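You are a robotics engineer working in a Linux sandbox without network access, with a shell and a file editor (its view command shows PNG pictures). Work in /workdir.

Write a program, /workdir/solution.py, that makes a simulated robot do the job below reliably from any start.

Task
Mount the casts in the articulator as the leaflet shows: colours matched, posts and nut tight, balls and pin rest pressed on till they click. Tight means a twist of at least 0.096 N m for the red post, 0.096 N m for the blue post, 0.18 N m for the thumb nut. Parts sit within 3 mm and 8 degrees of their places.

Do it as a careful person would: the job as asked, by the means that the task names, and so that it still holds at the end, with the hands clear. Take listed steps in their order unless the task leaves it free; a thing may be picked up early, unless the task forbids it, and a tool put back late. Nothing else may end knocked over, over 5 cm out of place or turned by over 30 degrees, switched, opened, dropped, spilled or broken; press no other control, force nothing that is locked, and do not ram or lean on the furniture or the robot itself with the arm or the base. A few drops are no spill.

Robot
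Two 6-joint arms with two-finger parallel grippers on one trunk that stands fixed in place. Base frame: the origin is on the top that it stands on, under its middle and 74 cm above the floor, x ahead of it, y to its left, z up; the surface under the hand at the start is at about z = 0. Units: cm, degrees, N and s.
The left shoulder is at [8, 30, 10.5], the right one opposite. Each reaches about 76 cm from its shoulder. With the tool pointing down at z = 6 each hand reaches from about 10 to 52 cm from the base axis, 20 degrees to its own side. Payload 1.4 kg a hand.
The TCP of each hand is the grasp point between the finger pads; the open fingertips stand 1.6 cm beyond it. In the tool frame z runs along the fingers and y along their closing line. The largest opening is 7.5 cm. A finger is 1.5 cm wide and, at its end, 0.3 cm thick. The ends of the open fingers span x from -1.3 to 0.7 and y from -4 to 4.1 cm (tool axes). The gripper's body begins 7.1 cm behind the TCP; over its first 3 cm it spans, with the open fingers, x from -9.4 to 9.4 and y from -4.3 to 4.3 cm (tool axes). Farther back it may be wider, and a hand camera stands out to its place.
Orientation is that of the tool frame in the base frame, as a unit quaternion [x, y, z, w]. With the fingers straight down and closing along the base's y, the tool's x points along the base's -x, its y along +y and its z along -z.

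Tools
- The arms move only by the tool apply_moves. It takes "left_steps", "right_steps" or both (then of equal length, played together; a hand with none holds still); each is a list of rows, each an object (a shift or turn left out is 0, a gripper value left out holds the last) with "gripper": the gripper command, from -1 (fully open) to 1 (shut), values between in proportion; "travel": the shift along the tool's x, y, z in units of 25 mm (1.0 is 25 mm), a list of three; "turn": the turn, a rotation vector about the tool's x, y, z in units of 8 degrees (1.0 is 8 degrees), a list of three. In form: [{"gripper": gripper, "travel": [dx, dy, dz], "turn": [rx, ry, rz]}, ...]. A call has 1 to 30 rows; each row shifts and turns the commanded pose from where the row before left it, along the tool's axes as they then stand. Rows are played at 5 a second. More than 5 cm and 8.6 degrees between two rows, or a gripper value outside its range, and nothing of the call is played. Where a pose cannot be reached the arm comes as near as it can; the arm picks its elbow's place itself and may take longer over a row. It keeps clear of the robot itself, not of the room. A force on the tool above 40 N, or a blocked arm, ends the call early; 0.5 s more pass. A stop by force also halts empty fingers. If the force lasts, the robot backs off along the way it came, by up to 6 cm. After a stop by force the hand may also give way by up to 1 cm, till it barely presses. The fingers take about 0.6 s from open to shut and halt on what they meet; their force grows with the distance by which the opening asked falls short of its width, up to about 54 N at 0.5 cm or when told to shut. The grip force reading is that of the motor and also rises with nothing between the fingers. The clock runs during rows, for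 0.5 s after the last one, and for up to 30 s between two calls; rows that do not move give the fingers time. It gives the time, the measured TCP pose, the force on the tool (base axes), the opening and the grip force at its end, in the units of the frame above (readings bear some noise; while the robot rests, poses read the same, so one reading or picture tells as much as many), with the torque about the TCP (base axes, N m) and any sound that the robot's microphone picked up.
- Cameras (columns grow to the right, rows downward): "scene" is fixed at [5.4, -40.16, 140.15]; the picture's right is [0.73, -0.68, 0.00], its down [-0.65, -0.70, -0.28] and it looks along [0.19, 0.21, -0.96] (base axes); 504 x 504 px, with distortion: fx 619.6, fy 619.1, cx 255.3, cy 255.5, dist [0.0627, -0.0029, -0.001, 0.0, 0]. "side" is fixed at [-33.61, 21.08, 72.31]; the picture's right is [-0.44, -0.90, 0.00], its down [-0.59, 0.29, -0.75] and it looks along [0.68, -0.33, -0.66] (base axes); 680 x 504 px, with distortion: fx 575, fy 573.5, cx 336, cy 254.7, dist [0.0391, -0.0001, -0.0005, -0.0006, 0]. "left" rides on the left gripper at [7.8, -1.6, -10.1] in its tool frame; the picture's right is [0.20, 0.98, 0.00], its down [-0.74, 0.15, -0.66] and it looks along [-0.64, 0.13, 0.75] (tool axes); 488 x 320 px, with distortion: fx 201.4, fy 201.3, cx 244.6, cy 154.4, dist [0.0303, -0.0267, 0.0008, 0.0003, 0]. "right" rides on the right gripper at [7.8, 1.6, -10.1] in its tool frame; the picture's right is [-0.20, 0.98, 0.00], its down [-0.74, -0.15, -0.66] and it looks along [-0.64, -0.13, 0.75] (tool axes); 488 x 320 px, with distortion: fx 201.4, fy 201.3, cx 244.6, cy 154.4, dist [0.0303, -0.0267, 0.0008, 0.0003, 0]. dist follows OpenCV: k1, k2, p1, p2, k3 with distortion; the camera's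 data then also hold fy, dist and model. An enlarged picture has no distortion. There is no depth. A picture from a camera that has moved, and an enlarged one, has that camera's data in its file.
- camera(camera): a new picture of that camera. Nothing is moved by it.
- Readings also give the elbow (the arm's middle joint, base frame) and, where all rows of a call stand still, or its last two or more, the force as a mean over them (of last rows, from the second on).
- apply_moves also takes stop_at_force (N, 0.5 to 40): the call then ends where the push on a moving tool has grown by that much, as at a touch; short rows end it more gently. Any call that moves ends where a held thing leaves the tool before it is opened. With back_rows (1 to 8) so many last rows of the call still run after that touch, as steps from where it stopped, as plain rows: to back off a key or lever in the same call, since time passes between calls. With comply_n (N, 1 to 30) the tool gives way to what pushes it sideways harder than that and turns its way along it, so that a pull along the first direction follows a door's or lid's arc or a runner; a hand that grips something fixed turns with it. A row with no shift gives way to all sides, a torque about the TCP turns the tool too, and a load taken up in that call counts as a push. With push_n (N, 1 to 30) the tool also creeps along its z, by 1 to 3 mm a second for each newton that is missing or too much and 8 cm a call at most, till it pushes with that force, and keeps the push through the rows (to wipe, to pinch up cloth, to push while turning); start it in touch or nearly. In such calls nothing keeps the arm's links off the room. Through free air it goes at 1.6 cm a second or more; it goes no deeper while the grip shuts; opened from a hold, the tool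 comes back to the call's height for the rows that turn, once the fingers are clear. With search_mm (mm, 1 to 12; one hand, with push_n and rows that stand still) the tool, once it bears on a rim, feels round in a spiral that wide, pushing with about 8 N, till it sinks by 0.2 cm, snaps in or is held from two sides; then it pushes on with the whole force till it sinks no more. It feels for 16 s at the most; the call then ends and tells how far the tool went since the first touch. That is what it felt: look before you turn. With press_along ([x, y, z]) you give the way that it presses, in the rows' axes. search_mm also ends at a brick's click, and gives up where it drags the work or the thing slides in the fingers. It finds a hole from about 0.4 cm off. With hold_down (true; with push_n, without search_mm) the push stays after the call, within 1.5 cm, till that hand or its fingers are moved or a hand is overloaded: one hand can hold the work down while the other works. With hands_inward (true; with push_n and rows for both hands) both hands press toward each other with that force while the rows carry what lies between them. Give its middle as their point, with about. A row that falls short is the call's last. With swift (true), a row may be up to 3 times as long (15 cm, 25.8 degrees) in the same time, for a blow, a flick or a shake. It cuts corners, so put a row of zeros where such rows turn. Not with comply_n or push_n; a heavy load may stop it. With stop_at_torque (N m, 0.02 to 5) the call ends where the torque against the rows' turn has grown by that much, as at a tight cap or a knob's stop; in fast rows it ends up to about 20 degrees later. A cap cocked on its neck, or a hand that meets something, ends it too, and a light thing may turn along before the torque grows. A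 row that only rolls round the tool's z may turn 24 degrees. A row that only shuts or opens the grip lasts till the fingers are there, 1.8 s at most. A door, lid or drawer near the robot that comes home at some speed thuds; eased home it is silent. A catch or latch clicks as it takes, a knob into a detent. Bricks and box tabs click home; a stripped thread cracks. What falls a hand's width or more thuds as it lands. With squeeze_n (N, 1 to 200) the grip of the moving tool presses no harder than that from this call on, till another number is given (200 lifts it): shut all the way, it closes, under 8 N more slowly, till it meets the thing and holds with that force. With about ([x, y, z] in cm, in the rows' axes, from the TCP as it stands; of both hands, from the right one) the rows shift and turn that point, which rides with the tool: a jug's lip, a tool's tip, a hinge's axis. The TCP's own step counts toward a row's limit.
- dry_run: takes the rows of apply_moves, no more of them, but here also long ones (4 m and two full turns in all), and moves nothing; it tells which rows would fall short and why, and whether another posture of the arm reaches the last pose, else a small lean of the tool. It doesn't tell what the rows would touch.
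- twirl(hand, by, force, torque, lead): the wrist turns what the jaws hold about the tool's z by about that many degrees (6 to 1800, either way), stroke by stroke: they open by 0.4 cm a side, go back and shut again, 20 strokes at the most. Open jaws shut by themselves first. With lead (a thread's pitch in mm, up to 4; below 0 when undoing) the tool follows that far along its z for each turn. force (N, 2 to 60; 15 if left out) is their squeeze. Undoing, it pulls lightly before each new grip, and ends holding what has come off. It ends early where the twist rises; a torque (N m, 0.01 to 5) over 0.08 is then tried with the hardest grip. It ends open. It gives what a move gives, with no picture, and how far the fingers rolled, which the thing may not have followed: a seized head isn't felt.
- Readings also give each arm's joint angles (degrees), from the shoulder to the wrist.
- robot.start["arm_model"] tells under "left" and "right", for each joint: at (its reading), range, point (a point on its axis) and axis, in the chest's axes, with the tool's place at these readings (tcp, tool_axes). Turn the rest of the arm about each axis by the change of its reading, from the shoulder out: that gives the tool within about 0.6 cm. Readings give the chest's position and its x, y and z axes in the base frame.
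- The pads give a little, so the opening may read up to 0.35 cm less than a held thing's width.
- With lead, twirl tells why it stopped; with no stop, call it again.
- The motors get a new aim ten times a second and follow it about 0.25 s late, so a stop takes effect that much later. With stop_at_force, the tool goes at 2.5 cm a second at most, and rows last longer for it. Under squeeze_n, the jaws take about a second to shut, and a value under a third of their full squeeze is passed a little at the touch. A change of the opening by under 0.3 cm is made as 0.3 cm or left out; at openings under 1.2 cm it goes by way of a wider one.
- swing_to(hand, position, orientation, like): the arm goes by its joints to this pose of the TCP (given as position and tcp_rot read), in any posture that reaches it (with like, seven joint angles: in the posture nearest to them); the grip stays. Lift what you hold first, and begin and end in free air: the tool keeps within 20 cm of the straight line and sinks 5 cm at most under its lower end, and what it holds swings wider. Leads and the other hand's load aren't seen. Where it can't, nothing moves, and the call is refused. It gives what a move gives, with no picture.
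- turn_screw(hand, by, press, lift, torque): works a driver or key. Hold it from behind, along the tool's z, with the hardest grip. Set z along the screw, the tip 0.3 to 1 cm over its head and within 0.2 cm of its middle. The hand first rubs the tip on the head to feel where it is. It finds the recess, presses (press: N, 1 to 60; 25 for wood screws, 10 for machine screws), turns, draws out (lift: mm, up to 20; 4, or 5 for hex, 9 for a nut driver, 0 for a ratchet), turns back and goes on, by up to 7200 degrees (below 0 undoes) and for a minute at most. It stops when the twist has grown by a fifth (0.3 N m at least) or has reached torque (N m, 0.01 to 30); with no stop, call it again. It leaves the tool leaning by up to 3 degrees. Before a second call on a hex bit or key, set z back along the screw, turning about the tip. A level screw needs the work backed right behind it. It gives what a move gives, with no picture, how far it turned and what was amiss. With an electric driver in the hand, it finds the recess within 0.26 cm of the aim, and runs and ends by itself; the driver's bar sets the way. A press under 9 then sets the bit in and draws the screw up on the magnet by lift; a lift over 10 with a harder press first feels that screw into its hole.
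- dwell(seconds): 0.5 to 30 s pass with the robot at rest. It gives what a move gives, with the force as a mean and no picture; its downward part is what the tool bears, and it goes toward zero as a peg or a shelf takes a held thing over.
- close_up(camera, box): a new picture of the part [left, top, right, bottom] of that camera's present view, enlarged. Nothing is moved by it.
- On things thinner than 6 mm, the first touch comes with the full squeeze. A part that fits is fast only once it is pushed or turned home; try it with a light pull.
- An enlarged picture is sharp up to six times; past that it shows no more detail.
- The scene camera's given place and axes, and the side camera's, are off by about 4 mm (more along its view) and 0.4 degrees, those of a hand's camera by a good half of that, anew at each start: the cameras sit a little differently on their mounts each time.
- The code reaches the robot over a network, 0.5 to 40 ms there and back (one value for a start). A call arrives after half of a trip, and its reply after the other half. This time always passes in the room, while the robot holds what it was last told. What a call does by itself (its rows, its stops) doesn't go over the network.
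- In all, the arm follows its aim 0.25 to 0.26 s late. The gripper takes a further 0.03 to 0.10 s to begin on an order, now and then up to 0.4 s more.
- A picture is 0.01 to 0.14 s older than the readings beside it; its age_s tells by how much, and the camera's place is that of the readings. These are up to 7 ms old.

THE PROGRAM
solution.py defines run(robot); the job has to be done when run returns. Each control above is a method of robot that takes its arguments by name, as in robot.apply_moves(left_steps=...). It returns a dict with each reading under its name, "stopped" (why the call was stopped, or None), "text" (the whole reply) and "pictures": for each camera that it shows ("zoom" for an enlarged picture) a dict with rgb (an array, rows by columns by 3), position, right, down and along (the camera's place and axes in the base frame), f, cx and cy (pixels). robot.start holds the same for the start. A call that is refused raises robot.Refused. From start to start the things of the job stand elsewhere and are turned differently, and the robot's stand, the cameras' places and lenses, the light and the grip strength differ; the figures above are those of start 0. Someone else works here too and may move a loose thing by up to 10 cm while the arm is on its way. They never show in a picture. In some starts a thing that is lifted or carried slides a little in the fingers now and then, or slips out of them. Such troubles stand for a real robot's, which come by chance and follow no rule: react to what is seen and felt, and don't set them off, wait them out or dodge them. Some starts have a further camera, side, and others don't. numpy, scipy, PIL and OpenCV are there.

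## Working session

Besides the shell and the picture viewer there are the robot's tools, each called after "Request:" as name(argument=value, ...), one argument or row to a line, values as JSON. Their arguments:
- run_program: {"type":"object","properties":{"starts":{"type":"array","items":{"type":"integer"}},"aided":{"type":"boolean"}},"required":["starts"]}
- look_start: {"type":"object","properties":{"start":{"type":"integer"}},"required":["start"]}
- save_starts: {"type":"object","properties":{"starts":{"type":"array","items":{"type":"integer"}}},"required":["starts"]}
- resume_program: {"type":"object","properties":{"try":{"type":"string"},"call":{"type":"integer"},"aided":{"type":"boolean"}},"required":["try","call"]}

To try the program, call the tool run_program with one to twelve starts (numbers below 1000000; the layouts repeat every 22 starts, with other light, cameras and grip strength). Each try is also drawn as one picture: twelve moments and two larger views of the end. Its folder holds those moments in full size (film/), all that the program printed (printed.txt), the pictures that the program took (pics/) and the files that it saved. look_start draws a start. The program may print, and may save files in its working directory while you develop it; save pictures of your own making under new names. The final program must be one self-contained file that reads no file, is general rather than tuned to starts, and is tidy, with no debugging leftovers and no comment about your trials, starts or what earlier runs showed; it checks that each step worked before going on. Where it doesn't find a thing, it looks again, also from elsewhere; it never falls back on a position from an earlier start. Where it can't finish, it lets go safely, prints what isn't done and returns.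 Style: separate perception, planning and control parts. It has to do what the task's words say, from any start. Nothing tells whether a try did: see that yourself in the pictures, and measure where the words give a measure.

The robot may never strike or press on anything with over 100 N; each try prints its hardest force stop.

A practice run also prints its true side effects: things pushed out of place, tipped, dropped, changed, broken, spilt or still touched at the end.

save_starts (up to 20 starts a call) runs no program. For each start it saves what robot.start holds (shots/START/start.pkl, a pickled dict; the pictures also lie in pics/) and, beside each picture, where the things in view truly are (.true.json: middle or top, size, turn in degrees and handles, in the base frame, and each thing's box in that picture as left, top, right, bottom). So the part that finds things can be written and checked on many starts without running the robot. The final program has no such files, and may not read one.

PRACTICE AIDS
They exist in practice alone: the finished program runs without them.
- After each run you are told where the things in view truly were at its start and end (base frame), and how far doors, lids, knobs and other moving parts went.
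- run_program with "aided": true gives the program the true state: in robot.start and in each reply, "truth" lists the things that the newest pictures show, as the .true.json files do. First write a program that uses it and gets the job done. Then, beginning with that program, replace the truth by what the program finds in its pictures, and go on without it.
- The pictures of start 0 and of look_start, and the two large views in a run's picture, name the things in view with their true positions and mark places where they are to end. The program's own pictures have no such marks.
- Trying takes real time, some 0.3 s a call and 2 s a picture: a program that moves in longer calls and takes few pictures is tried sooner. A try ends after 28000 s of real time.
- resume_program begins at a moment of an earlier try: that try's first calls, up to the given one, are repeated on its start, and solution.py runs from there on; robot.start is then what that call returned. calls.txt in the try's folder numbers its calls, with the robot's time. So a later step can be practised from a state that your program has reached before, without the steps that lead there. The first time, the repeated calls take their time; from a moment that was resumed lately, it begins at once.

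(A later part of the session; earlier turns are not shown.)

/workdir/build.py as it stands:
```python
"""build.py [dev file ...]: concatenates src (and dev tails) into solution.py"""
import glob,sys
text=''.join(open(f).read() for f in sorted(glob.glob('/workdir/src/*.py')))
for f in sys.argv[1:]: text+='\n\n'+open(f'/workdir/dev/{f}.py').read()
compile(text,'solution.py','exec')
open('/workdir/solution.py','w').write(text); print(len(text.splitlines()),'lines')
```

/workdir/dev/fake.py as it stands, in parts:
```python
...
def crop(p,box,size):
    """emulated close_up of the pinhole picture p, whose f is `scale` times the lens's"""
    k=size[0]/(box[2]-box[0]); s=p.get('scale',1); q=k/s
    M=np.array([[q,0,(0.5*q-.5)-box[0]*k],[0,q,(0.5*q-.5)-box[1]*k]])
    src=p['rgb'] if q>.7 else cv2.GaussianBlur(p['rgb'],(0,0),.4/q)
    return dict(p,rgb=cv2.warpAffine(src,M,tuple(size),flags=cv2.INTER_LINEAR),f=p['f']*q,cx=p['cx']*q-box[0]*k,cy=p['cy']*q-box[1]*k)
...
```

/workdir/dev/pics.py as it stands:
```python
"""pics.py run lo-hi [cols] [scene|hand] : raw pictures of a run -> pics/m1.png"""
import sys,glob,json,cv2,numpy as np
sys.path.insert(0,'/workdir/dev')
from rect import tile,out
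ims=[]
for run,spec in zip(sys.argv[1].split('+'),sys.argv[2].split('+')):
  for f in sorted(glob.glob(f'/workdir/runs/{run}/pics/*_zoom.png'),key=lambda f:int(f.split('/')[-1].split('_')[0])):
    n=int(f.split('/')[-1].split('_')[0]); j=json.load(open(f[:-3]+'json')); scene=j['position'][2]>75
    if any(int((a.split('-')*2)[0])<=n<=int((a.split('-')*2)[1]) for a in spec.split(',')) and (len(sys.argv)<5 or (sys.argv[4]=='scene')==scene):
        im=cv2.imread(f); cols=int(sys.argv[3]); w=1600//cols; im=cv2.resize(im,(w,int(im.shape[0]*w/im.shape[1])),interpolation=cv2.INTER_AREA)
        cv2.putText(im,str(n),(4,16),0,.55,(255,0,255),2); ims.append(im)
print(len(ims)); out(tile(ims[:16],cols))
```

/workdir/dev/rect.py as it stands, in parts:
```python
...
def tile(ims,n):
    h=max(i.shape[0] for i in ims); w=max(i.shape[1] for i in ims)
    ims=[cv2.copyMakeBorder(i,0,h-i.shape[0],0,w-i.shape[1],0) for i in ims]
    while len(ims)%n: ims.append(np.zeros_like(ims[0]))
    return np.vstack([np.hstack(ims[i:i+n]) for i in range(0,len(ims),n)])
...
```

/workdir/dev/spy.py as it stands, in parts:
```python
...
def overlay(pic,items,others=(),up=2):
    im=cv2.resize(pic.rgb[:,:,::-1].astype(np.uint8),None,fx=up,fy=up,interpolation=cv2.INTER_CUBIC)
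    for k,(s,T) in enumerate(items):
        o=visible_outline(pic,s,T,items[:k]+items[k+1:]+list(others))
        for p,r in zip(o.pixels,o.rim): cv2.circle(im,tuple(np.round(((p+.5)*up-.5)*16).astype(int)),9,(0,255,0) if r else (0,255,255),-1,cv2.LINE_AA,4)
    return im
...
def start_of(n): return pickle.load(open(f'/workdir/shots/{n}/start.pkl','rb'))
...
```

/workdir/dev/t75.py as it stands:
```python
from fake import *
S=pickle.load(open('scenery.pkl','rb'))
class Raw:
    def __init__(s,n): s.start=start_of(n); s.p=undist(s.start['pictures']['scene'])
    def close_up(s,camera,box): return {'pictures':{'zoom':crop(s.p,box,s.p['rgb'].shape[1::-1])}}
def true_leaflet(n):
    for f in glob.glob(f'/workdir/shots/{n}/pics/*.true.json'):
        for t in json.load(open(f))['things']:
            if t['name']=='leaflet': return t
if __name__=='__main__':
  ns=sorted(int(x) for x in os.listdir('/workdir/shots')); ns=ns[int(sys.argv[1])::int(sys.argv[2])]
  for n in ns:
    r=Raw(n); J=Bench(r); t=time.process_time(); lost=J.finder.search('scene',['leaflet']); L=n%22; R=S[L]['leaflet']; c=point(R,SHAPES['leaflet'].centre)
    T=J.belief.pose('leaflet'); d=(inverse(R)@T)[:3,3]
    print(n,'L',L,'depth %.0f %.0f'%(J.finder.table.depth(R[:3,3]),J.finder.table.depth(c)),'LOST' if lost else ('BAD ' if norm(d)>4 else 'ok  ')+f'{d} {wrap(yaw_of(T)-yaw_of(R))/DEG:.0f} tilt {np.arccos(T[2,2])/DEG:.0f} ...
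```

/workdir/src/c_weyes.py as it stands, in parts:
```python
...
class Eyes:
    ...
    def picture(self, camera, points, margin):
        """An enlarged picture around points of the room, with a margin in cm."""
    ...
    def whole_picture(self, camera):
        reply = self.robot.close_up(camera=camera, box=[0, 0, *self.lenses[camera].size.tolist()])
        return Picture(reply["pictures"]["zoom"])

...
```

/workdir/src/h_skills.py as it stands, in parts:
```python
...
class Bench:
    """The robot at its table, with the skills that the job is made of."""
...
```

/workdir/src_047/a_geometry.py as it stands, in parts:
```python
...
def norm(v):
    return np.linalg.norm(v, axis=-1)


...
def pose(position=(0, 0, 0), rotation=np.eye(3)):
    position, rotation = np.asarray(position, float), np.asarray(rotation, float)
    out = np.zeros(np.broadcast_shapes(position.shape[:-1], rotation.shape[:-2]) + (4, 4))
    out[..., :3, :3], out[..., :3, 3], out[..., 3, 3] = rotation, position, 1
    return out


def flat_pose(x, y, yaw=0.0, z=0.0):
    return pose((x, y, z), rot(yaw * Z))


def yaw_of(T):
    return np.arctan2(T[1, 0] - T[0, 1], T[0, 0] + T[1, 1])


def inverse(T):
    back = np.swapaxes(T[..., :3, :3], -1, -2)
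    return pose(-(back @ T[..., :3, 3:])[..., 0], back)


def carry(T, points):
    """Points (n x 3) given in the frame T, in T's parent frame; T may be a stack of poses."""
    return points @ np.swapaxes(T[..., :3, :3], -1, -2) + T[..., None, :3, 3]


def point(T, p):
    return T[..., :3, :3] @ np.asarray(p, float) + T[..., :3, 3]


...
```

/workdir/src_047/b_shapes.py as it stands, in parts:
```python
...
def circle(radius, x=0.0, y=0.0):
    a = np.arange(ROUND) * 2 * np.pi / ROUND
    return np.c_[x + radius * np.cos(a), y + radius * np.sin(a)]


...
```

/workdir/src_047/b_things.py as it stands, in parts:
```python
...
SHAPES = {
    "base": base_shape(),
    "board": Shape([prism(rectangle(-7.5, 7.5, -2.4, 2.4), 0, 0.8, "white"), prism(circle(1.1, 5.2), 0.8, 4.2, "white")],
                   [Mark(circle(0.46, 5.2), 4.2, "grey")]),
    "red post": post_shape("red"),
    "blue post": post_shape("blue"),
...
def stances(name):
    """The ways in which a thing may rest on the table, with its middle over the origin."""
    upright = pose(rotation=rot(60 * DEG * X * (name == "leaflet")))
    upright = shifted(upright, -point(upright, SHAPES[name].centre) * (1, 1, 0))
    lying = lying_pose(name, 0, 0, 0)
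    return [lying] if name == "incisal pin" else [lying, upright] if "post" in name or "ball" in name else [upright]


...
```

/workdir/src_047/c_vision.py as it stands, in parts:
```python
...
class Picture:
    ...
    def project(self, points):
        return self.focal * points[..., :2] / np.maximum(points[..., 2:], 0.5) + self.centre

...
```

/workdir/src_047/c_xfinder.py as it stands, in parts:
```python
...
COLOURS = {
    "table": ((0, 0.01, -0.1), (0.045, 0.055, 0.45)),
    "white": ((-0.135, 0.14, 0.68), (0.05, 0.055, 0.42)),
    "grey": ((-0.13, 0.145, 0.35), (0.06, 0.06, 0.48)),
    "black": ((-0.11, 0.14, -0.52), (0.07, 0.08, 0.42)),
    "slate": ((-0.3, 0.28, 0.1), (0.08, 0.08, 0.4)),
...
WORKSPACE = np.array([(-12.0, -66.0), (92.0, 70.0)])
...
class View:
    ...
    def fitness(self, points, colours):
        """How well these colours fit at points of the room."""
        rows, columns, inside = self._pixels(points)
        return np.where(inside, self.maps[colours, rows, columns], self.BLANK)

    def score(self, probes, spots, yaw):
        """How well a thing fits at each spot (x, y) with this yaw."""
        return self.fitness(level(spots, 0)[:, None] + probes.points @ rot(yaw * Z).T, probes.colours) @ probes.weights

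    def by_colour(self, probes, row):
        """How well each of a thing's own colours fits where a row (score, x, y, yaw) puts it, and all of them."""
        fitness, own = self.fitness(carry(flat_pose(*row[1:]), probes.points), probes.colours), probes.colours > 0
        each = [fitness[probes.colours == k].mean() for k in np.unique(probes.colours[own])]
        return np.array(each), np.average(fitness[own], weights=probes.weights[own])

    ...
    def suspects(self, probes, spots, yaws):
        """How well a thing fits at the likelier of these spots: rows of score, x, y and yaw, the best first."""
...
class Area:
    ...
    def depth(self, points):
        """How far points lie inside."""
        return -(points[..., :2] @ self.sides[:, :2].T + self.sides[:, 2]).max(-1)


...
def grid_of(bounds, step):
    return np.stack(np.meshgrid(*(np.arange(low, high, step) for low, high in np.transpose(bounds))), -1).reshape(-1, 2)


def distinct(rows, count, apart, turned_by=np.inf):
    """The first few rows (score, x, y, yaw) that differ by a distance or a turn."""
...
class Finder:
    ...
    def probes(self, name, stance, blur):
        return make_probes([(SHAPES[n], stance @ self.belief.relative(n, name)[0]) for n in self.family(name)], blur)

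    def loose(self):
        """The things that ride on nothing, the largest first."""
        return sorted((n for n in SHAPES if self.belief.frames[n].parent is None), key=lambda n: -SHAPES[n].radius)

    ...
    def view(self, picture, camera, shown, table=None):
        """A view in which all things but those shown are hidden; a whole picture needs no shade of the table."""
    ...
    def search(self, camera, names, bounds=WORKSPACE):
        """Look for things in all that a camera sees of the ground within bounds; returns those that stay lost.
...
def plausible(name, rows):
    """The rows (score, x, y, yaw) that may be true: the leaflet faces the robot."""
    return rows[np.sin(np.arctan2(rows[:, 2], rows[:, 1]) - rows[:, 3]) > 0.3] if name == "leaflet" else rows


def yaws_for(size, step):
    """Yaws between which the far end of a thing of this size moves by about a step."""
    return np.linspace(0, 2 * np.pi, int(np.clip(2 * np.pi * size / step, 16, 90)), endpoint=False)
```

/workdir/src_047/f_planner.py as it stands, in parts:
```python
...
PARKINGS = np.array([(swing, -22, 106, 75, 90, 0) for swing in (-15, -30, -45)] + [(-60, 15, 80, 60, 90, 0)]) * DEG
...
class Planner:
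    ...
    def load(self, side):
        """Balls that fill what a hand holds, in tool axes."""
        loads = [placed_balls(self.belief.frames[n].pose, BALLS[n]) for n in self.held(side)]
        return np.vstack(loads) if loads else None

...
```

```bash
cd /workdir; cat src/c_vision.py
```

```text
# ======================================================================================
# Perception: fitting shapes to pictures
# ======================================================================================


class Picture:
    """A picture without distortion, and the pose that the robot gives for its camera."""

    def __init__(self, data):
        self.rgb = np.ascontiguousarray(data["rgb"], np.float32)
        self.size = np.array(self.rgb.shape[1::-1])
        self.focal, self.centre = data["f"], np.array([data["cx"], data["cy"]]) - 0.5
        self.read_pose = camera_pose(data)
        self._gradients = {}

    def project(self, points):
        return self.focal * points[..., :2] / np.maximum(points[..., 2:], 0.5) + self.centre

    def inside(self, pixels, border=3):
        return ((pixels > border) & (pixels < self.size - 1 - border)).all(-1)

    def gradients(self, blur):
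        """The colour gradients along columns and rows, and the brightness, at one blur."""
        if blur not in self._gradients:
            soft = cv2.GaussianBlur(self.rgb, (0, 0), blur)
            slopes = [cv2.Sobel(soft, cv2.CV_32F, dx, 1 - dx, scale=1 / 8) for dx in (1, 0)]
            self._gradients[blur] = *slopes, cv2.GaussianBlur(self.rgb.mean(2), (0, 0), 2 * blur) + 25
        return self._gradients[blur]


def camera_pose(data):
    return pose(data["position"], rot(rotvec(np.array([data["right"], data["down"], data["along"]]).T)))


def sample(image, pixels):
    grid = np.ascontiguousarray(pixels, np.float32).reshape(pixels.shape[0], -1, 2)
    return cv2.remap(image, grid, None, cv2.INTER_LINEAR, borderMode=cv2.BORDER_REPLICATE).reshape(
        pixels.shape[:-1] + image.shape[2:])


@dataclass
class Outline:
    """The edge points of a shape that a picture should show."""
    points: np.ndarray
    pixels: np.ndarray
    normals: np.ndarray
    weights: np.ndarray
    rim: np.ndarray
    swell: np.ndarray


def visible_outline(picture, shape, T, others=()):
    """The outline of a shape at pose T in the camera's frame; others (shape, pose) may hide it."""
    eye = inverse(T)[:3, 3]
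    points, tangents, lengths, outward, rim = shape.outline(eye)
    placed = carry(T, points)
    pixels = picture.project(placed)
    shown = np.flatnonzero(picture.inside(pixels) & (placed[:, 2] > 2))
    for other, P in [(shape, T), *others]:
        probes = carry(inverse(P) @ T, points[shown] + 0.04 * outward[shown])
        its_eye, free = inverse(P)[:3, 3], np.ones(len(shown), bool)
        if (norm(np.cross(unit(probes - its_eye), other.centre - its_eye)) < other.radius).any():
            for solid in other.solids:
                free &= ~solid.blocks(its_eye, probes)
        shown = shown[free]
    along = (picture.project(placed[shown] + 0.01 * tangents[shown] @ T[:3, :3].T) - pixels[shown]) / 0.01
    normals = unit(along)[:, ::-1] * (1, -1)
    outside = picture.project(placed[shown] + 0.01 * outward[shown] @ T[:3, :3].T) - pixels[shown]
    swell = (outside * normals).sum(1) / 0.01
    return Outline(points[shown], pixels[shown], normals, lengths[shown] * norm(along), rim[shown], swell)


def edge_candidates(picture, outline, reach, blur, count=4):
    """The strongest edges near each outline point: their offsets along its normal, and strengths."""
    gx, gy, brightness = picture.gradients(blur)
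    step = max(0.5, blur / 2)
    offsets = np.arange(-np.ceil(reach / step) - 1, np.ceil(reach / step) + 2) * step
    n = outline.normals[:, None]
    t = n[..., ::-1] * (1, -1)
    places = outline.pixels[:, None] + offsets[:, None] * n
    dx, dy = (sum(sample(g, places + s * t) for s in (-1.5, 0, 1.5)) / 3 for g in (gx, gy))
    across, along = (norm(dx * v[..., :1] + dy * v[..., 1:]) for v in (n, t))
    left, middle, right = across[:, :-2], across[:, 1:-1], across[:, 2:]
    peak = (middle > left) & (middle >= right) & picture.inside(places[:, 1:-1], 1)
    contrast = np.maximum(across - 1.5 * along, 0)[:, 1:-1] * blur / sample(brightness, places[:, 1:-1])
    strength = np.where(peak, contrast ** 2 / (contrast ** 2 + 0.04 ** 2), 0)
    exact = offsets[1:-1] + step * np.clip((right - left) / (2 * (2 * middle - left - right) + 1e-9), -0.5, 0.5)
    best = np.argsort(-strength * np.exp(-0.5 * (exact / reach) ** 2), 1)[:, :count]
    return np.take_along_axis(exact, best, 1), np.take_along_axis(strength, best, 1)


def edge_misses(picture, outline, candidates, T, width):
    """For the shape at pose T: each outline point's way to its edge, and the trust in that."""
    offsets, strengths = candidates
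    moved = ((picture.project(carry(T, outline.points)) - outline.pixels) * outline.normals).sum(1)
    misses = offsets - moved[:, None]
    likely = strengths * np.exp(-0.5 * (misses / width) ** 2)
    total = likely.sum(1)
    return (likely * misses).sum(1) / (total + 1e-9), total / (total + 0.25)


def pixel_slopes(picture, points, normals, T):
    """How far points of a shape move along these directions of the picture with a step of T."""
    placed = carry(T, points)
    pull = picture.focal / placed[:, 2:] * np.c_[normals, -(normals * placed[:, :2]).sum(1) / placed[:, 2]] @ T[:3, :3]
    return np.c_[pull, np.cross(points, pull)]


def best_shift(picture, outlines, covariance):
    """The shift in the picture that lays outlines best on its edges, given the shift's covariance."""
    pixels, normals, weights = (np.concatenate([getattr(o, k) for o in outlines]) for k in ("pixels", "normals", "weights"))
    gx, gy, brightness = picture.gradients(1.5)
    doubled = np.stack([(gx * gx - gy * gy).sum(2), 2 * (gx * gy).sum(2)], -1)
    doubled /= (norm(doubled) + (0.03 * brightness) ** 2)[..., None]
    reach = int(np.clip(3.5 * np.sqrt(covariance.diagonal().max()), 4, 160))
    field_ = cv2.GaussianBlur(doubled.astype(np.float32), (0, 0), np.clip(reach / 25, 1, 3))
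    stamp = np.zeros_like(field_)
    columns, rows = np.round(pixels).astype(int).clip(0, picture.size - 1).T
    np.add.at(stamp, (rows, columns), weights[:, None] * np.c_[normals[:, 0] ** 2 - normals[:, 1] ** 2, 2 * normals.prod(1)])
    score = cv2.matchTemplate(cv2.copyMakeBorder(field_, *[reach] * 4, cv2.BORDER_CONSTANT), stamp, cv2.TM_CCORR)
    shifts = np.stack(np.meshgrid(*[np.arange(-reach, reach + 1.0)] * 2), -1)
    unlikely = (shifts @ np.linalg.inv(covariance + 4 * np.eye(2)) * shifts).sum(-1)
    return shifts.reshape(-1, 2)[(score / score.max() - 0.02 * unlikely).argmax()]


SWELL = 0.04


@dataclass
class Fit:
    """A shape's pose in the camera's frame, and what the picture alone says about a step from it."""
    pose: np.ndarray
    information: np.ndarray
    gradient: np.ndarray
    match: float
    length: float

    @property
    def good(self):
        return self.match > 0.45 and self.length > 2


def first_guess(picture, outlines, poses, covariance, groups, scale):
    """Steps that shift each group of outlines in turn onto the picture's edges."""
    steps = np.zeros(len(covariance))
    for group in groups:
        group = [k for k in group if len(outlines[k].points) > 5]
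        slope, total = np.zeros((2, len(steps))), sum(outlines[k].weights.sum() for k in group)
        for k in group:
            middle = np.tile(outlines[k].points.mean(0), (2, 1))
            slope[:, 6 * k:6 * k + 6] = pixel_slopes(picture, middle, np.eye(2), poses[k]) * outlines[k].weights.sum() / total
        doubt = slope @ covariance @ slope.T
        if np.sqrt(doubt.trace()) > 0.12 * scale:
            moved = [(outlines[k], poses[k] @ nudge(steps[6 * k:6 * k + 6])) for k in group]
            shift = best_shift(picture, [replace(o, pixels=picture.project(carry(T, o.points))) for o, T in moved], doubt)
            gain = covariance @ slope.T @ np.linalg.inv(doubt + (0.04 * scale) ** 2 * np.eye(2))
            steps, covariance = steps + gain @ shift, covariance - gain @ slope @ covariance
    return steps


def fit_shapes(picture, shapes, poses, covariance, others=(), groups=(), start=None):
    """Fit shapes whose expected poses in the camera's frame have this joint covariance.

    Others (shape, pose) only hide them. The search sets out from the steps in start, and first
    shifts each group of shapes as a whole. A shape may look thicker or thinner by about SWELL,
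    so its thickness says little about its distance.
    """
    count = len(shapes)
    steps = np.zeros((count, 6)) if start is None else start.reshape(count, 6).copy()

    def placed():
        return [T @ nudge(s) for T, s in zip(poses, steps)]

    def outlines():
        now = list(zip(shapes, placed()))
        return [visible_outline(picture, *now[k], now[:k] + now[k + 1:] + list(others)) for k in range(count)]

    def evidence(seen, found, width):
        information, gradient, trusts = np.zeros((count, 6, 6)), np.zeros((count, 6)), [np.zeros(0)] * count
        for k, (outline, candidates, T) in enumerate(zip(seen, found, placed())):
            if candidates is not None:
                miss, trusts[k] = edge_misses(picture, outline, candidates, T, width)
                slope = np.c_[pixel_slopes(picture, outline.points, outline.normals, T), outline.swell]
                weighted = slope.T * trusts[k] * outline.weights / (25 * width ** 2)
                full, pull = weighted @ slope, weighted @ miss
                share = full[:6, 6] / (full[6, 6] + SWELL ** -2)
                information[k], gradient[k] = full[:6, :6] - np.outer(share, full[6, :6]), pull[:6] - share * pull[6]
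        return information, gradient, trusts

    scale = picture.focal / np.mean([max(point(T, s.centre)[2], 5) for s, T in zip(shapes, poses)])
    if groups:
        steps += first_guess(picture, outlines(), placed(), covariance, groups, scale).reshape(count, 6)
    fine = float(np.clip(0.025 * scale, 0.7, 1.2))
    for width in (np.array([0.16, 0.09, 0.05, 0]) * scale).clip(fine):
        seen = outlines()
        blur = 1.0 if width < 3.5 else 1.5
        found = [edge_candidates(picture, o, 3 * width, blur) if len(o.points) else None for o in seen]
        for _ in range(5):
            information, gradient, _ = evidence(seen, found, width)
            information = block_diag(*information)
            pulled = gradient.ravel() + information @ steps.ravel()
            steps = (covariance @ np.linalg.solve(np.eye(6 * count) + information @ covariance, pulled)).reshape(-1, 6)
    fits = []
    for outline, T, information, gradient, trust in zip(seen, placed(), *evidence(seen, found, fine)):
        weights = outline.weights * np.where(outline.rim, 1, 0.5)
        match = float(trust @ weights / (weights.sum() + 1e-9) / 0.8)
        fits.append(Fit(T, information, gradient, match, outline.weights.sum() / scale))
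    return fits
```

View /workdir/pics/m1.png

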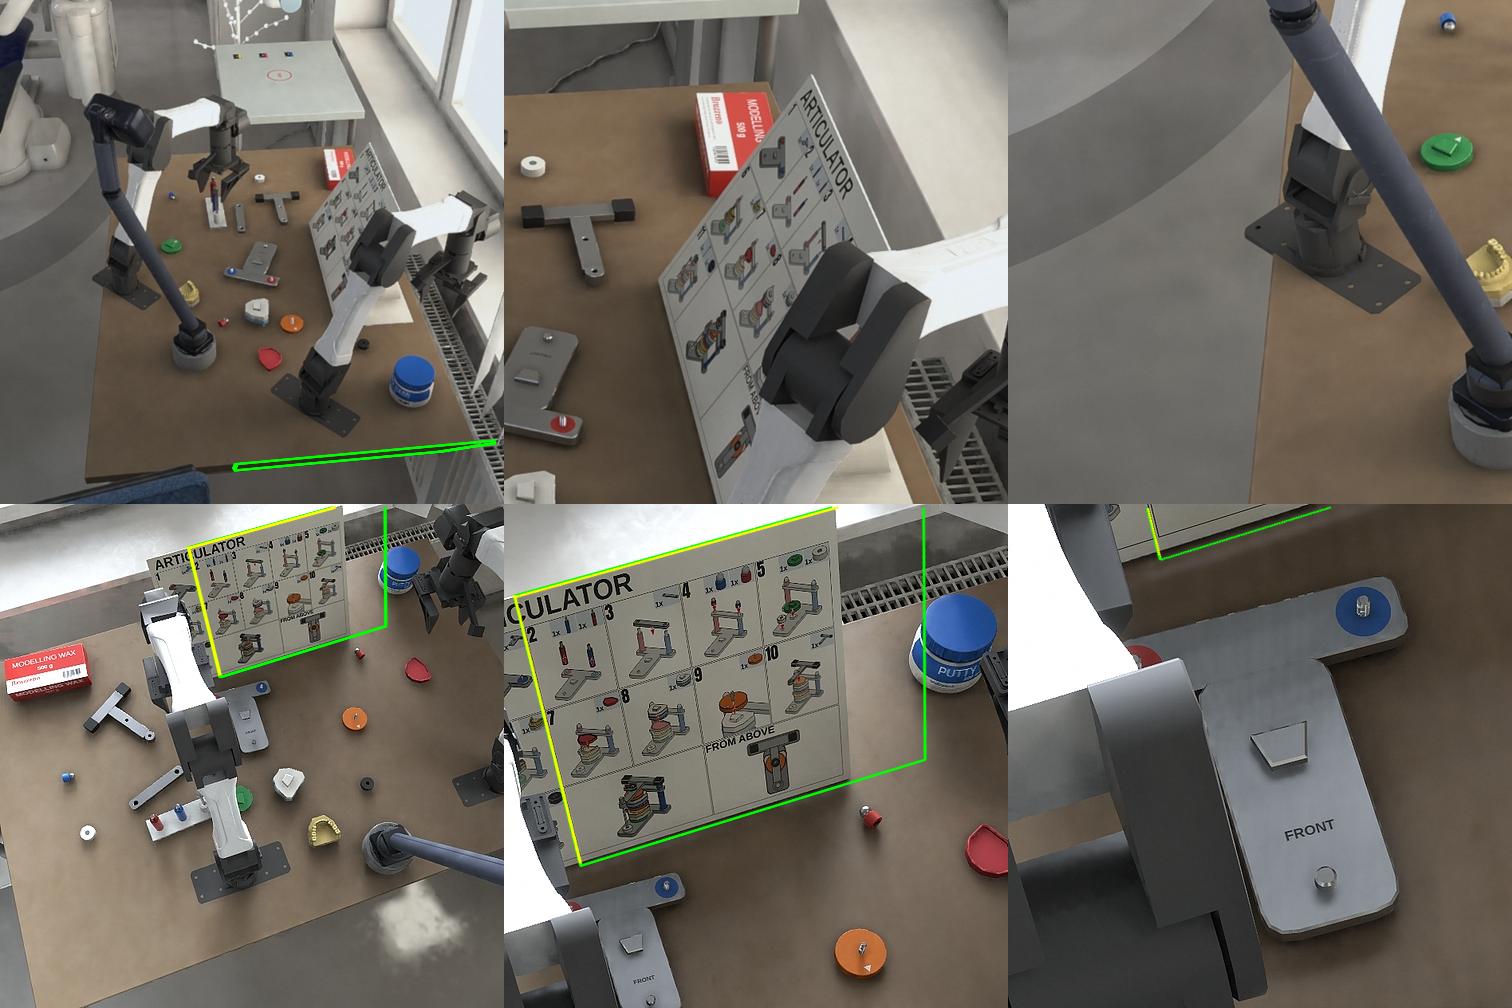

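```bash
cd /workdir; ls runs/047_start184 | head -30; grep -n "PARKINGS =" -A4 src/f_planner.py; head -c 2500 runs/047_start184/log.txt; python3 dev/pics.py 047_start184 1-60 6 scene
```

```text
calls.txt
cp_0.pkl
cp_1.pkl
cp_10.pkl
cp_11.pkl
cp_12.pkl
cp_13.pkl
cp_14.pkl
cp_2.pkl
cp_3.pkl
cp_4.pkl
cp_5.pkl
cp_6.pkl
cp_7.pkl
cp_8.pkl
cp_9.pkl
film
film.png
log.txt
looks
pics
printed.txt
solution.py
172:PARKINGS = np.array([(swing, -22, 106, 75, 90, 0) for swing in (-15, -30, -45)] + [(-60, 15, 80, 60, 90, 0)]) * DEG
173-CAUTIONS = 0.6, 0.1, -0.4
174-RELAY_COST = 3.0
175-SIGHT_LINE = np.linspace((7.8, 0, -10, 0), (3.8, 0, -2.5, 0), 6)
176-
[0 0s] survey
[9 0s]       confirm scene board MISSED off 0.3 score 0.64 ['best 0.00']
[13 0s]       confirm scene upper cast MISSED off 1.0 score 0.83 ['best 0.85(array([0.87], dtype=float32), np.float64(0.8680194180407043))', 'row 0.85 m0.18 l67', 'row 0.84 m0.48 l64', 'row 0.82 m0.17 l65', 'row 0.81 m0.30 l70', 'row 0.80 m0.26 l69']
[27 0s]    search scene 16 lost ['wax box', 'board', 'upper cast', 'red ball']
[31 66s] |find [wax box, board, upper cast, red ball]
[34 66s]       confirm scene board MISSED off 1.1 score 0.65 ['best 0.60(array([0.62, 0.39, 0.48, 0.63], dtype=float32), np.float64(0.531822156042968))']
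[37 66s]       confirm scene upper cast MISSED off 1.6 score 0.69 ['best 0.72(array([0.77], dtype=float32), np.float64(0.7729788676111234))', 'row 0.72 m0.37 l59', 'row 0.72 m0.32 l63', 'row 0.72 m0.18 l64', 'row 0.70 m0.45 l53', 'row 0.70 m0.24 l68']
[42 66s]    search scene 4 lost ['wax box', 'board', 'upper cast', 'red ball']
[45 66s]       confirm scene board MISSED off 0.8 score 0.64 ['best 0.59(array([0.64, 0.4 , 0.44, 0.63], dtype=float32), np.float64(0.5263615073092222))']
[48 66s]       confirm scene upper cast MISSED off 1.6 score 0.69 ['best 0.72(array([0.77], dtype=float32), np.float64(0.7719735121354461))', 'row 0.72 m0.35 l57', 'row 0.72 m0.32 l63', 'row 0.72 m0.22 l59', 'row 0.70 m0.21 l65', 'row 0.70 m0.25 l63']
[52 66s]    search scene 4 lost ['wax box', 'board', 'upper cast']
[55 144s]       at truth board shows 1.00 score 0.68 top [ 0.64 43.93 34.34  3.98]
[56 144s]       confirm scene board MISSED off 1.4 score 0.64 ['best 0.00']
[56 144s]       at truth upper cast shows 0.62 score 0.72 top [ 0.78 39.08 28.04  1.31]
[59 144s]       confirm scene upper cast MISSED off 1.6 score 0.70 ['best 0.72(array([0.81], dtype=float32), np.float64(0.8140388328239269))', 'row 0.72 m0.26 l61', 'row 0.72 m0.40 l61', 'row 0.72 m0.31 l60', 'row 0.71 m0.18 l56', 'row 0.70 m0.31 l61']
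[59 144s]    search scene 3 lost ['wax box', 'board', 'upper cast']
[61 144s]       at truth board shows 1.00 score 0.67 top [ 0.64 43.93 34.34  3.98]
[62 144s]       confirm scene board MISSED off 1.4 score 0.64 ['best 0.00']
[62 144s]       at truth upper cast shows 0.62 score 0.72 top [ 0.78 39.08 28.04  1.31]
[65 144s]       confirm scene upper cast MISSED off 1.6 score 0.70 ['best 0.72(array([0.81], dtype=float32), np.float64(0.8141456071947079))', 'row 0.72 m0.26 l61', 'row 0.72 m0.32 l60', 'row 0.72 m0.29 l52', 'row 0.71 m0.27 l50', 'row 0.70 m0.31 l61']
[641
```

View /workdir/pics/m1.png

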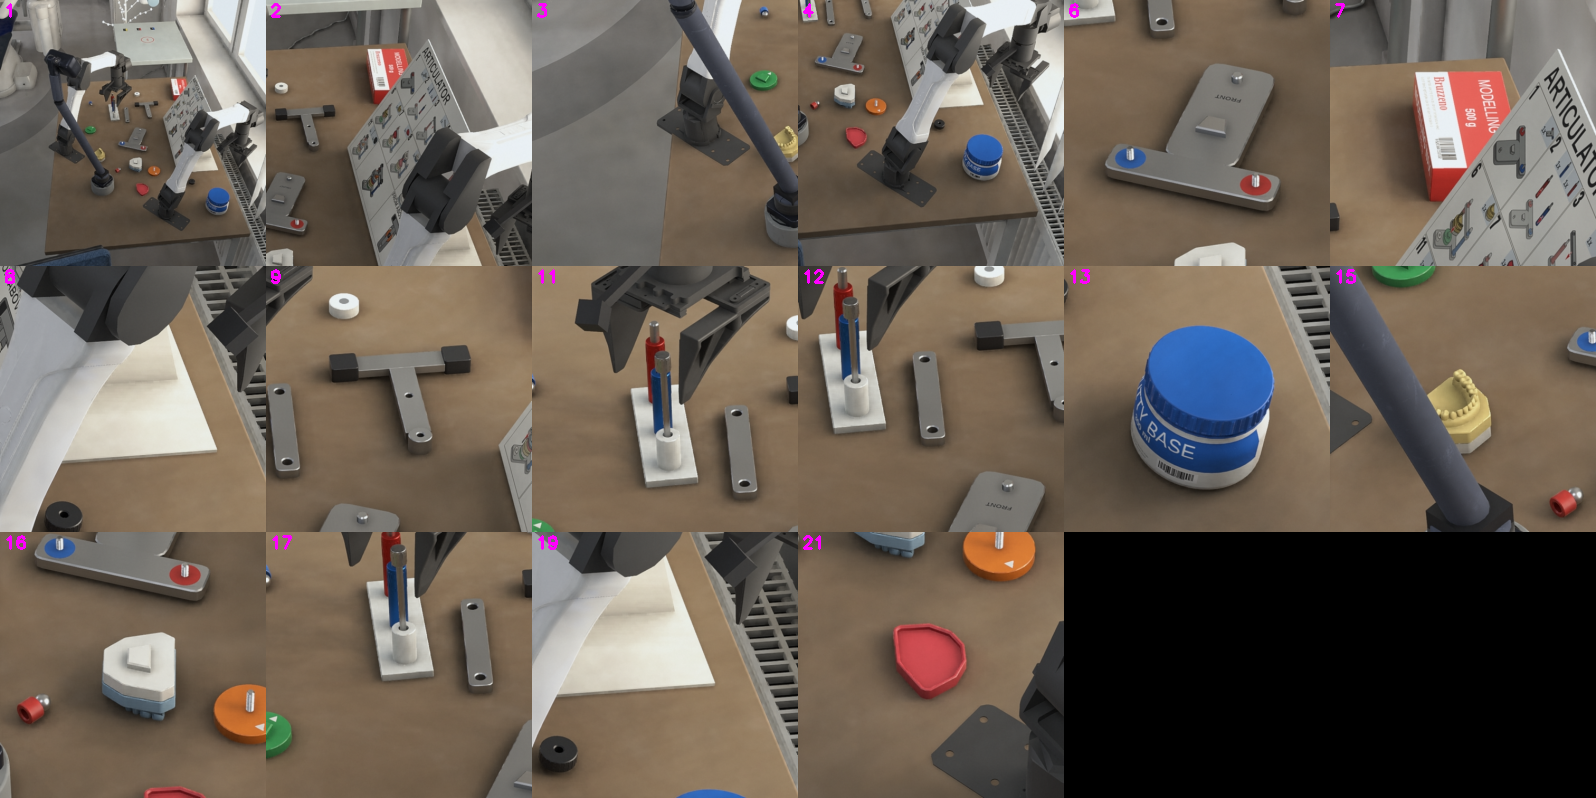

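```bash
cd /workdir; cat dev/pics.py; python3 - <<'E'
import glob,json,cv2,numpy as np
fs=sorted(glob.glob('/workdir/runs/047_start184/pics/*_zoom.json'))
ims=[]
for f in fs:
    j=json.load(open(f)); im=cv2.imread(f[:-4]+'png')
    if im.shape[:2]==(504,504) and j['f']<700:
        im=cv2.resize(im,(300,300)); cv2.putText(im,f.split('/')[-1][:4],(3,20),0,.7,(255,0,255),2); ims.append(im)
print(len(ims)); ims=ims[:20]
while len(ims)%5: ims.append(ims[0]*0)
cv2.imwrite('pics/m1.png',np.vstack([np.hstack(ims[i:i+5]) for i in range(0,len(ims),5)]))
E
```

```text
"""pics.py run lo-hi [cols] [scene|hand] : raw pictures of a run -> pics/m1.png"""
import sys,glob,json,cv2,numpy as np
sys.path.insert(0,'/workdir/dev')
from rect import tile,out
ims=[]
for run,spec in zip(sys.argv[1].split('+'),sys.argv[2].split('+')):
  for f in sorted(glob.glob(f'/workdir/runs/{run}/pics/*_zoom.png'),key=lambda f:int(f.split('/')[-1].split('_')[0])):
    n=int(f.split('/')[-1].split('_')[0]); j=json.load(open(f[:-3]+'json')); scene=j['position'][2]>75
    if any(int((a.split('-')*2)[0])<=n<=int((a.split('-')*2)[1]) for a in spec.split(',')) and (len(sys.argv)<5 or (sys.argv[4]=='scene')==scene):
        im=cv2.imread(f); cols=int(sys.argv[3]); w=1600//cols; im=cv2.resize(im,(w,int(im.shape[0]*w/im.shape[1])),interpolation=cv2.INTER_AREA)
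        cv2.putText(im,str(n),(4,16),0,.55,(255,0,255),2); ims.append(im)
print(len(ims)); out(tile(ims[:16],cols))
30
```

View /workdir/pics/m1.png

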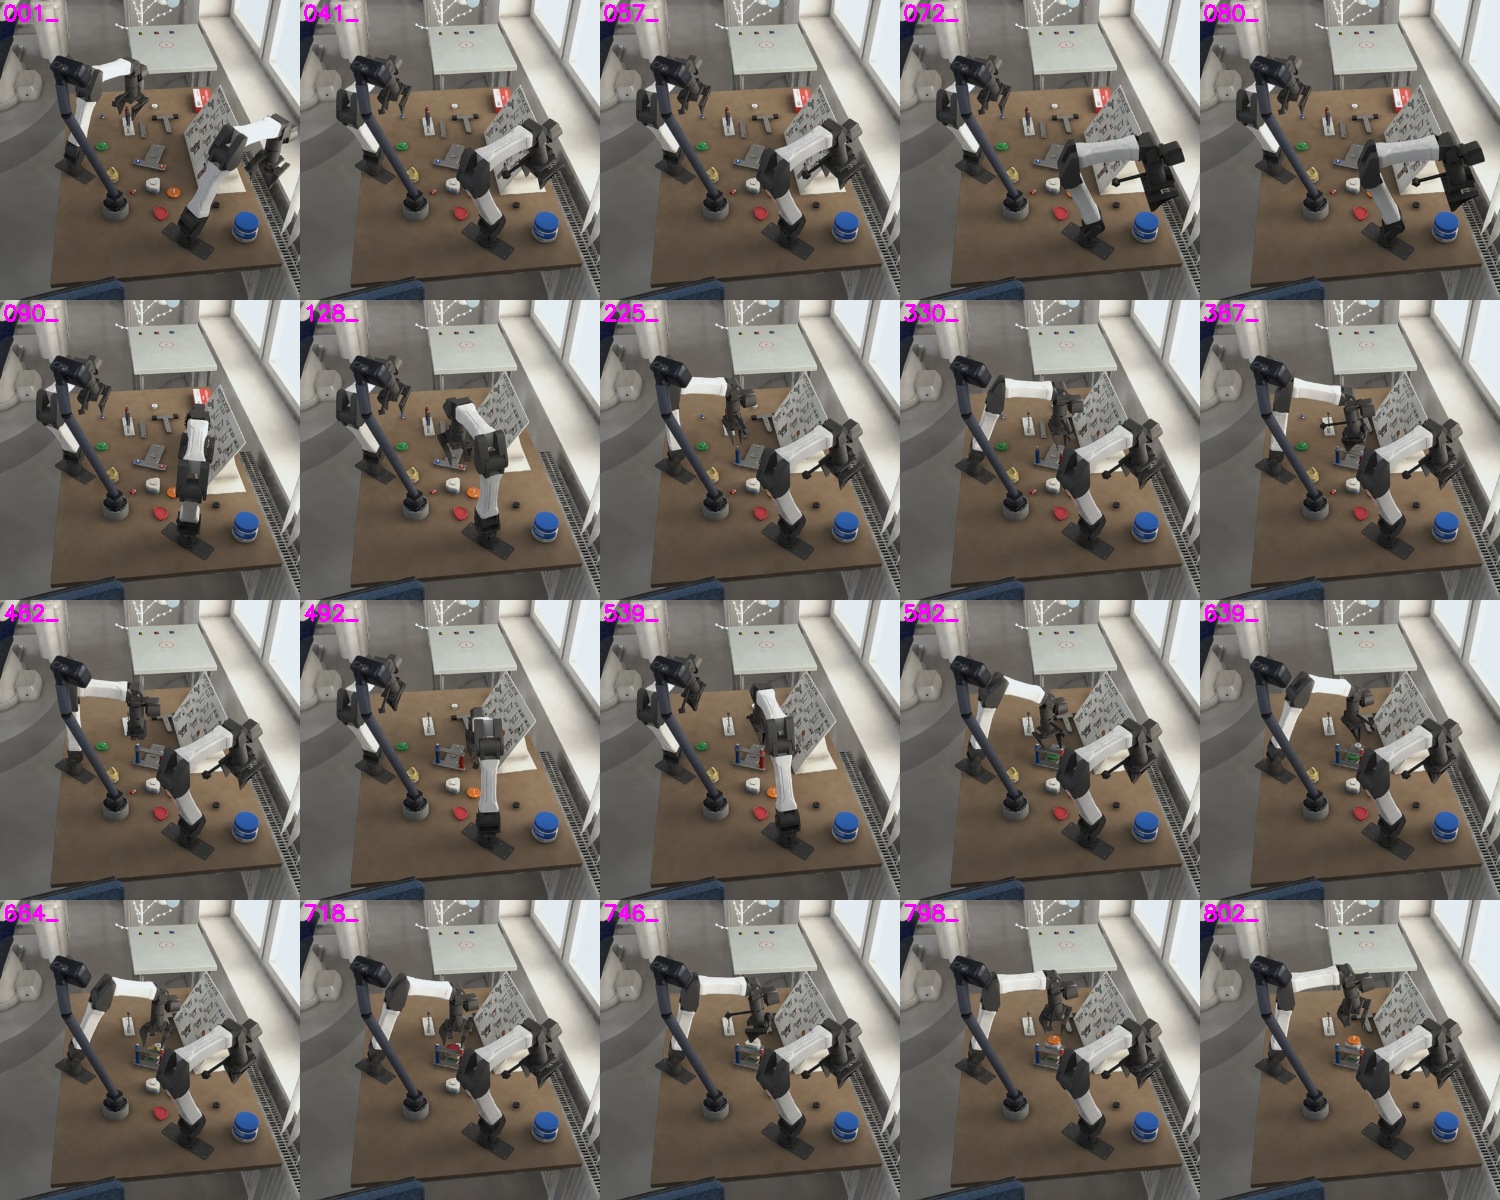

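```bash
cd /workdir/dev; cat env.py; cat > t78.py <<'E'
"""leaflet search on recorded whole pictures: arms at start and parked"""
from t75 import *
class Rec:
    def __init__(s,run,which):
        n=int(run.split('start')[-1]); L=n%22
        m=[k for k in sorted(map(int,os.listdir('/workdir/shots'))) if k%22==L][0]; s.start=start_of(m); s.L=L
        fs=[f for f in sorted(glob.glob(run+'/pics/*_zoom.json'),key=lambda f:int(f.split('/')[-1].split('_')[0]))][:90]
        ws=[f for f in fs if (j:=json.load(open(f)))['position'][2]>75 and j['f']<1.15*json.load(open(fs[0]))['f']]
        j=json.load(open(ws[0])); w0=[f for f in ws if abs(json.load(open(f))['f']-j['f'])<1]
        f=w0[which]; j=json.load(open(f)); j['rgb']=cv2.imread(f[:-4]+'png')[:,:,::-1]; s.p=j
        s.start=dict(s.start,pictures=dict(s.start['pictures'],scene=j))
    def close_up(s,camera,box): return {'pictures':{'zoom':crop(s.p,box,s.p['rgb'].shape[1::-1])}}
def bench(run,which):
    r=Rec(run,which); J=Bench(r)
    if which:
        for h in J.belief.hands.values(): h.joints=PARKINGS[0].copy()
    return J,r.L
def judge(J,L,lost):
    R=S[L]['leaflet']; T=J.belief.pose('leaflet'); d=(inverse(R)@T)[:3,3]
    return 'LOST' if lost else ('BAD' if norm(d)>4 else 'ok')+'(%.0f)'%norm(d)
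if __name__=='__main__':
    runs=[r for r in sorted(glob.glob('/workdir/runs/04[057]_*')) if os.path.exists(r+'/cp_0.pkl')][int(sys.argv[1])::int(sys.argv[2])]
    for run in runs:
        o=[]; t=time.process_time()
        for which in (0,1):
            try: J,L=bench(run,which)
            except IndexError: o.append('-'); continue
            o.append(judge(J,L,J.finder.search('scene',['leaflet'])))
        print(run[-12:],L,*o,'%.1fs'%(time.process_time()-t),flush=True)
E
cd ..; python3 build.py >/dev/null; cd dev; (python3 t78.py 0 2 > /tmp/a.txt 2>&1 &  python3 t78.py 1 2 > /tmp/b.txt 2>&1; wait); sort /tmp/a.txt /tmp/b.txt
```

```text
import sys,glob
src=''.join(open(f).read() for f in sorted(glob.glob('/workdir/src/*.py')))+open('/workdir/dev/spy.py').read()
exec(compile(src,'sol','exec'))
sys.path.insert(0,'/workdir/dev')
from rect import tile,out
/040_start11 11 ok(1) ok(1) 3.4s
/040_start13 13 LOST ok(1) 11.3s
/040_start14 14 ok(1) ok(2) 3.9s
/040_start17 17 ok(1) ok(1) 4.5s
/040_start18 18 ok(1) ok(1) 3.5s
/040_start20 20 ok(1) ok(1) 3.5s
/040_start21 21 ok(1) ok(1) 4.2s
/040_start25 3 ok(1) ok(0) 4.2s
/040_start27 5 ok(1) ok(1) 3.2s
045_start176 0 ok(1) ok(1) 3.4s
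045_start177 1 LOST ok(1) 8.8s
045_start179 3 ok(1) ok(1) 3.2s
045_start180 4 ok(1) ok(2) 3.4s
045_start181 5 ok(1) ok(1) 3.3s
045_start187 11 ok(0) ok(0) 3.4s
045_start190 14 ok(1) ok(1) 3.7s
045_start194 18 ok(1) ok(1) 3.5s
047_start176 0 ok(1) ok(1) 3.4s
047_start177 1 LOST ok(1) 9.3s
047_start179 3 ok(1) ok(1) 3.3s
047_start180 4 ok(1) ok(2) 3.5s
047_start184 8 LOST LOST 18.9s
047_start185 9 ok(2) ok(2) 3.5s
047_start186 10 ok(1) ok(1) 3.8s
047_start187 11 ok(0) ok(0) 3.5s
047_start188 12 ok(1) ok(1) 3.7s
047_start189 13 LOST ok(2) 7.3s
047_start196 20 ok(1) ok(1) 4.0s
s/040_start0 0 ok(1) ok(1) 3.7s
```

```bash
cd /workdir/dev; cat > t79.py <<'E'
from t78 import *
ims=[]
for run,which in (('047_start184',0),('047_start184',1),('047_start189',0),('047_start177',0),('040_start13',0)):
    J,L=bench('/workdir/runs/'+run,which); F=J.finder; R=S[L]['leaflet']; c=point(R,SHAPES['leaflet'].centre)
    ov=F.view(J.eyes.whole_picture('scene'),'scene',F.loose()); st=stances('leaflet')[0]; pr=F.probes('leaflet',st,.3)
    spots=grid_of(WORKSPACE,.35+.06*pr.size); rows=ov.suspects(pr,spots[F.table.depth(spots)>-12],yaws_for(pr.size,1.))
    yaw=yaw_of(R); tr=np.r_[ov.score(pr,c[None,:2],yaw)[0],c[:2],yaw]
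    print(run,which,'true',tr.round(2),ov.by_colour(pr,tr)[1].round(2),'ring',ov.fitness(carry(flat_pose(*tr[1:]),pr.points[pr.colours==0]),0).mean().round(2),(pr.colours==0).sum(),(pr.colours>0).sum())
    for r in distinct(plausible('leaflet',rows),3,pr.size): print('    ',r.round(2),'foot depth %.0f'%F.table.depth(point(flat_pose(*r[1:])@st,(0,0,0))))
    im=overlay(ov.picture,[(SHAPES['leaflet'],ov.back@R)],up=1); 
    g=(ov.maps[list(COLOURS).index('grey')]*255).astype(np.uint8); g=np.dstack([g]*3)
    for p,k in zip(ov.picture.project(carry(ov.back@flat_pose(*tr[1:]),pr.points)),pr.colours): cv2.circle(g,p.astype(int).tolist(),2,(0,0,255) if k else (0,255,0),-1)
    ims.append(g)
out(tile(ims,3))
E
python3 t79.py
```

```text
047_start184 0 true [  0.75  48.81 -11.09  -2.36] 0.75 ring 0.75 49 37
     [ 0.81 55.72 -1.66  3.84] foot depth 17
     [  0.74 -12.    27.12   1.19] foot depth 1
     [  0.71  35.4  -11.82   3.77] foot depth 26
047_start184 1 true [  0.6   48.81 -11.09  -2.36] 0.62 ring 0.58 49 37
     [ 0.76 65.88 38.97  6.  ] foot depth 18
     [  0.74 -12.    27.12   1.19] foot depth 1
     [ 0.7  72.65 62.67  4.75] foot depth -5
047_start189 0 true [ 0.79 59.03  7.81 -1.57] 0.87 ring 0.72 49 37
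     [ 0.83 54.03 -3.36  5.52] foot depth 20
     [  0.74 -12.    30.5    1.61] foot depth 3
     [ 0.74 59.11 23.73  4.61] foot depth 18
047_start177 0 true [  0.81  57.36 -10.76  -1.6 ] 0.84 ring 0.78 49 37
     [  0.85  54.03 -10.13   4.47] foot depth 14
     [  0.8  -10.31 -30.45   1.75] foot depth 3
     [  0.76 -10.31  -5.05   1.75] foot depth 3
040_start13 0 true [ 0.77 59.03  7.81 -1.57] 0.85 ring 0.7 49 37
     [ 0.81 57.41  1.72  4.75] foot depth 20
     [ 0.71 40.48 16.96  5.17] foot depth 36
     [ 0.7  67.57 50.82  5.45] foot depth 8
```

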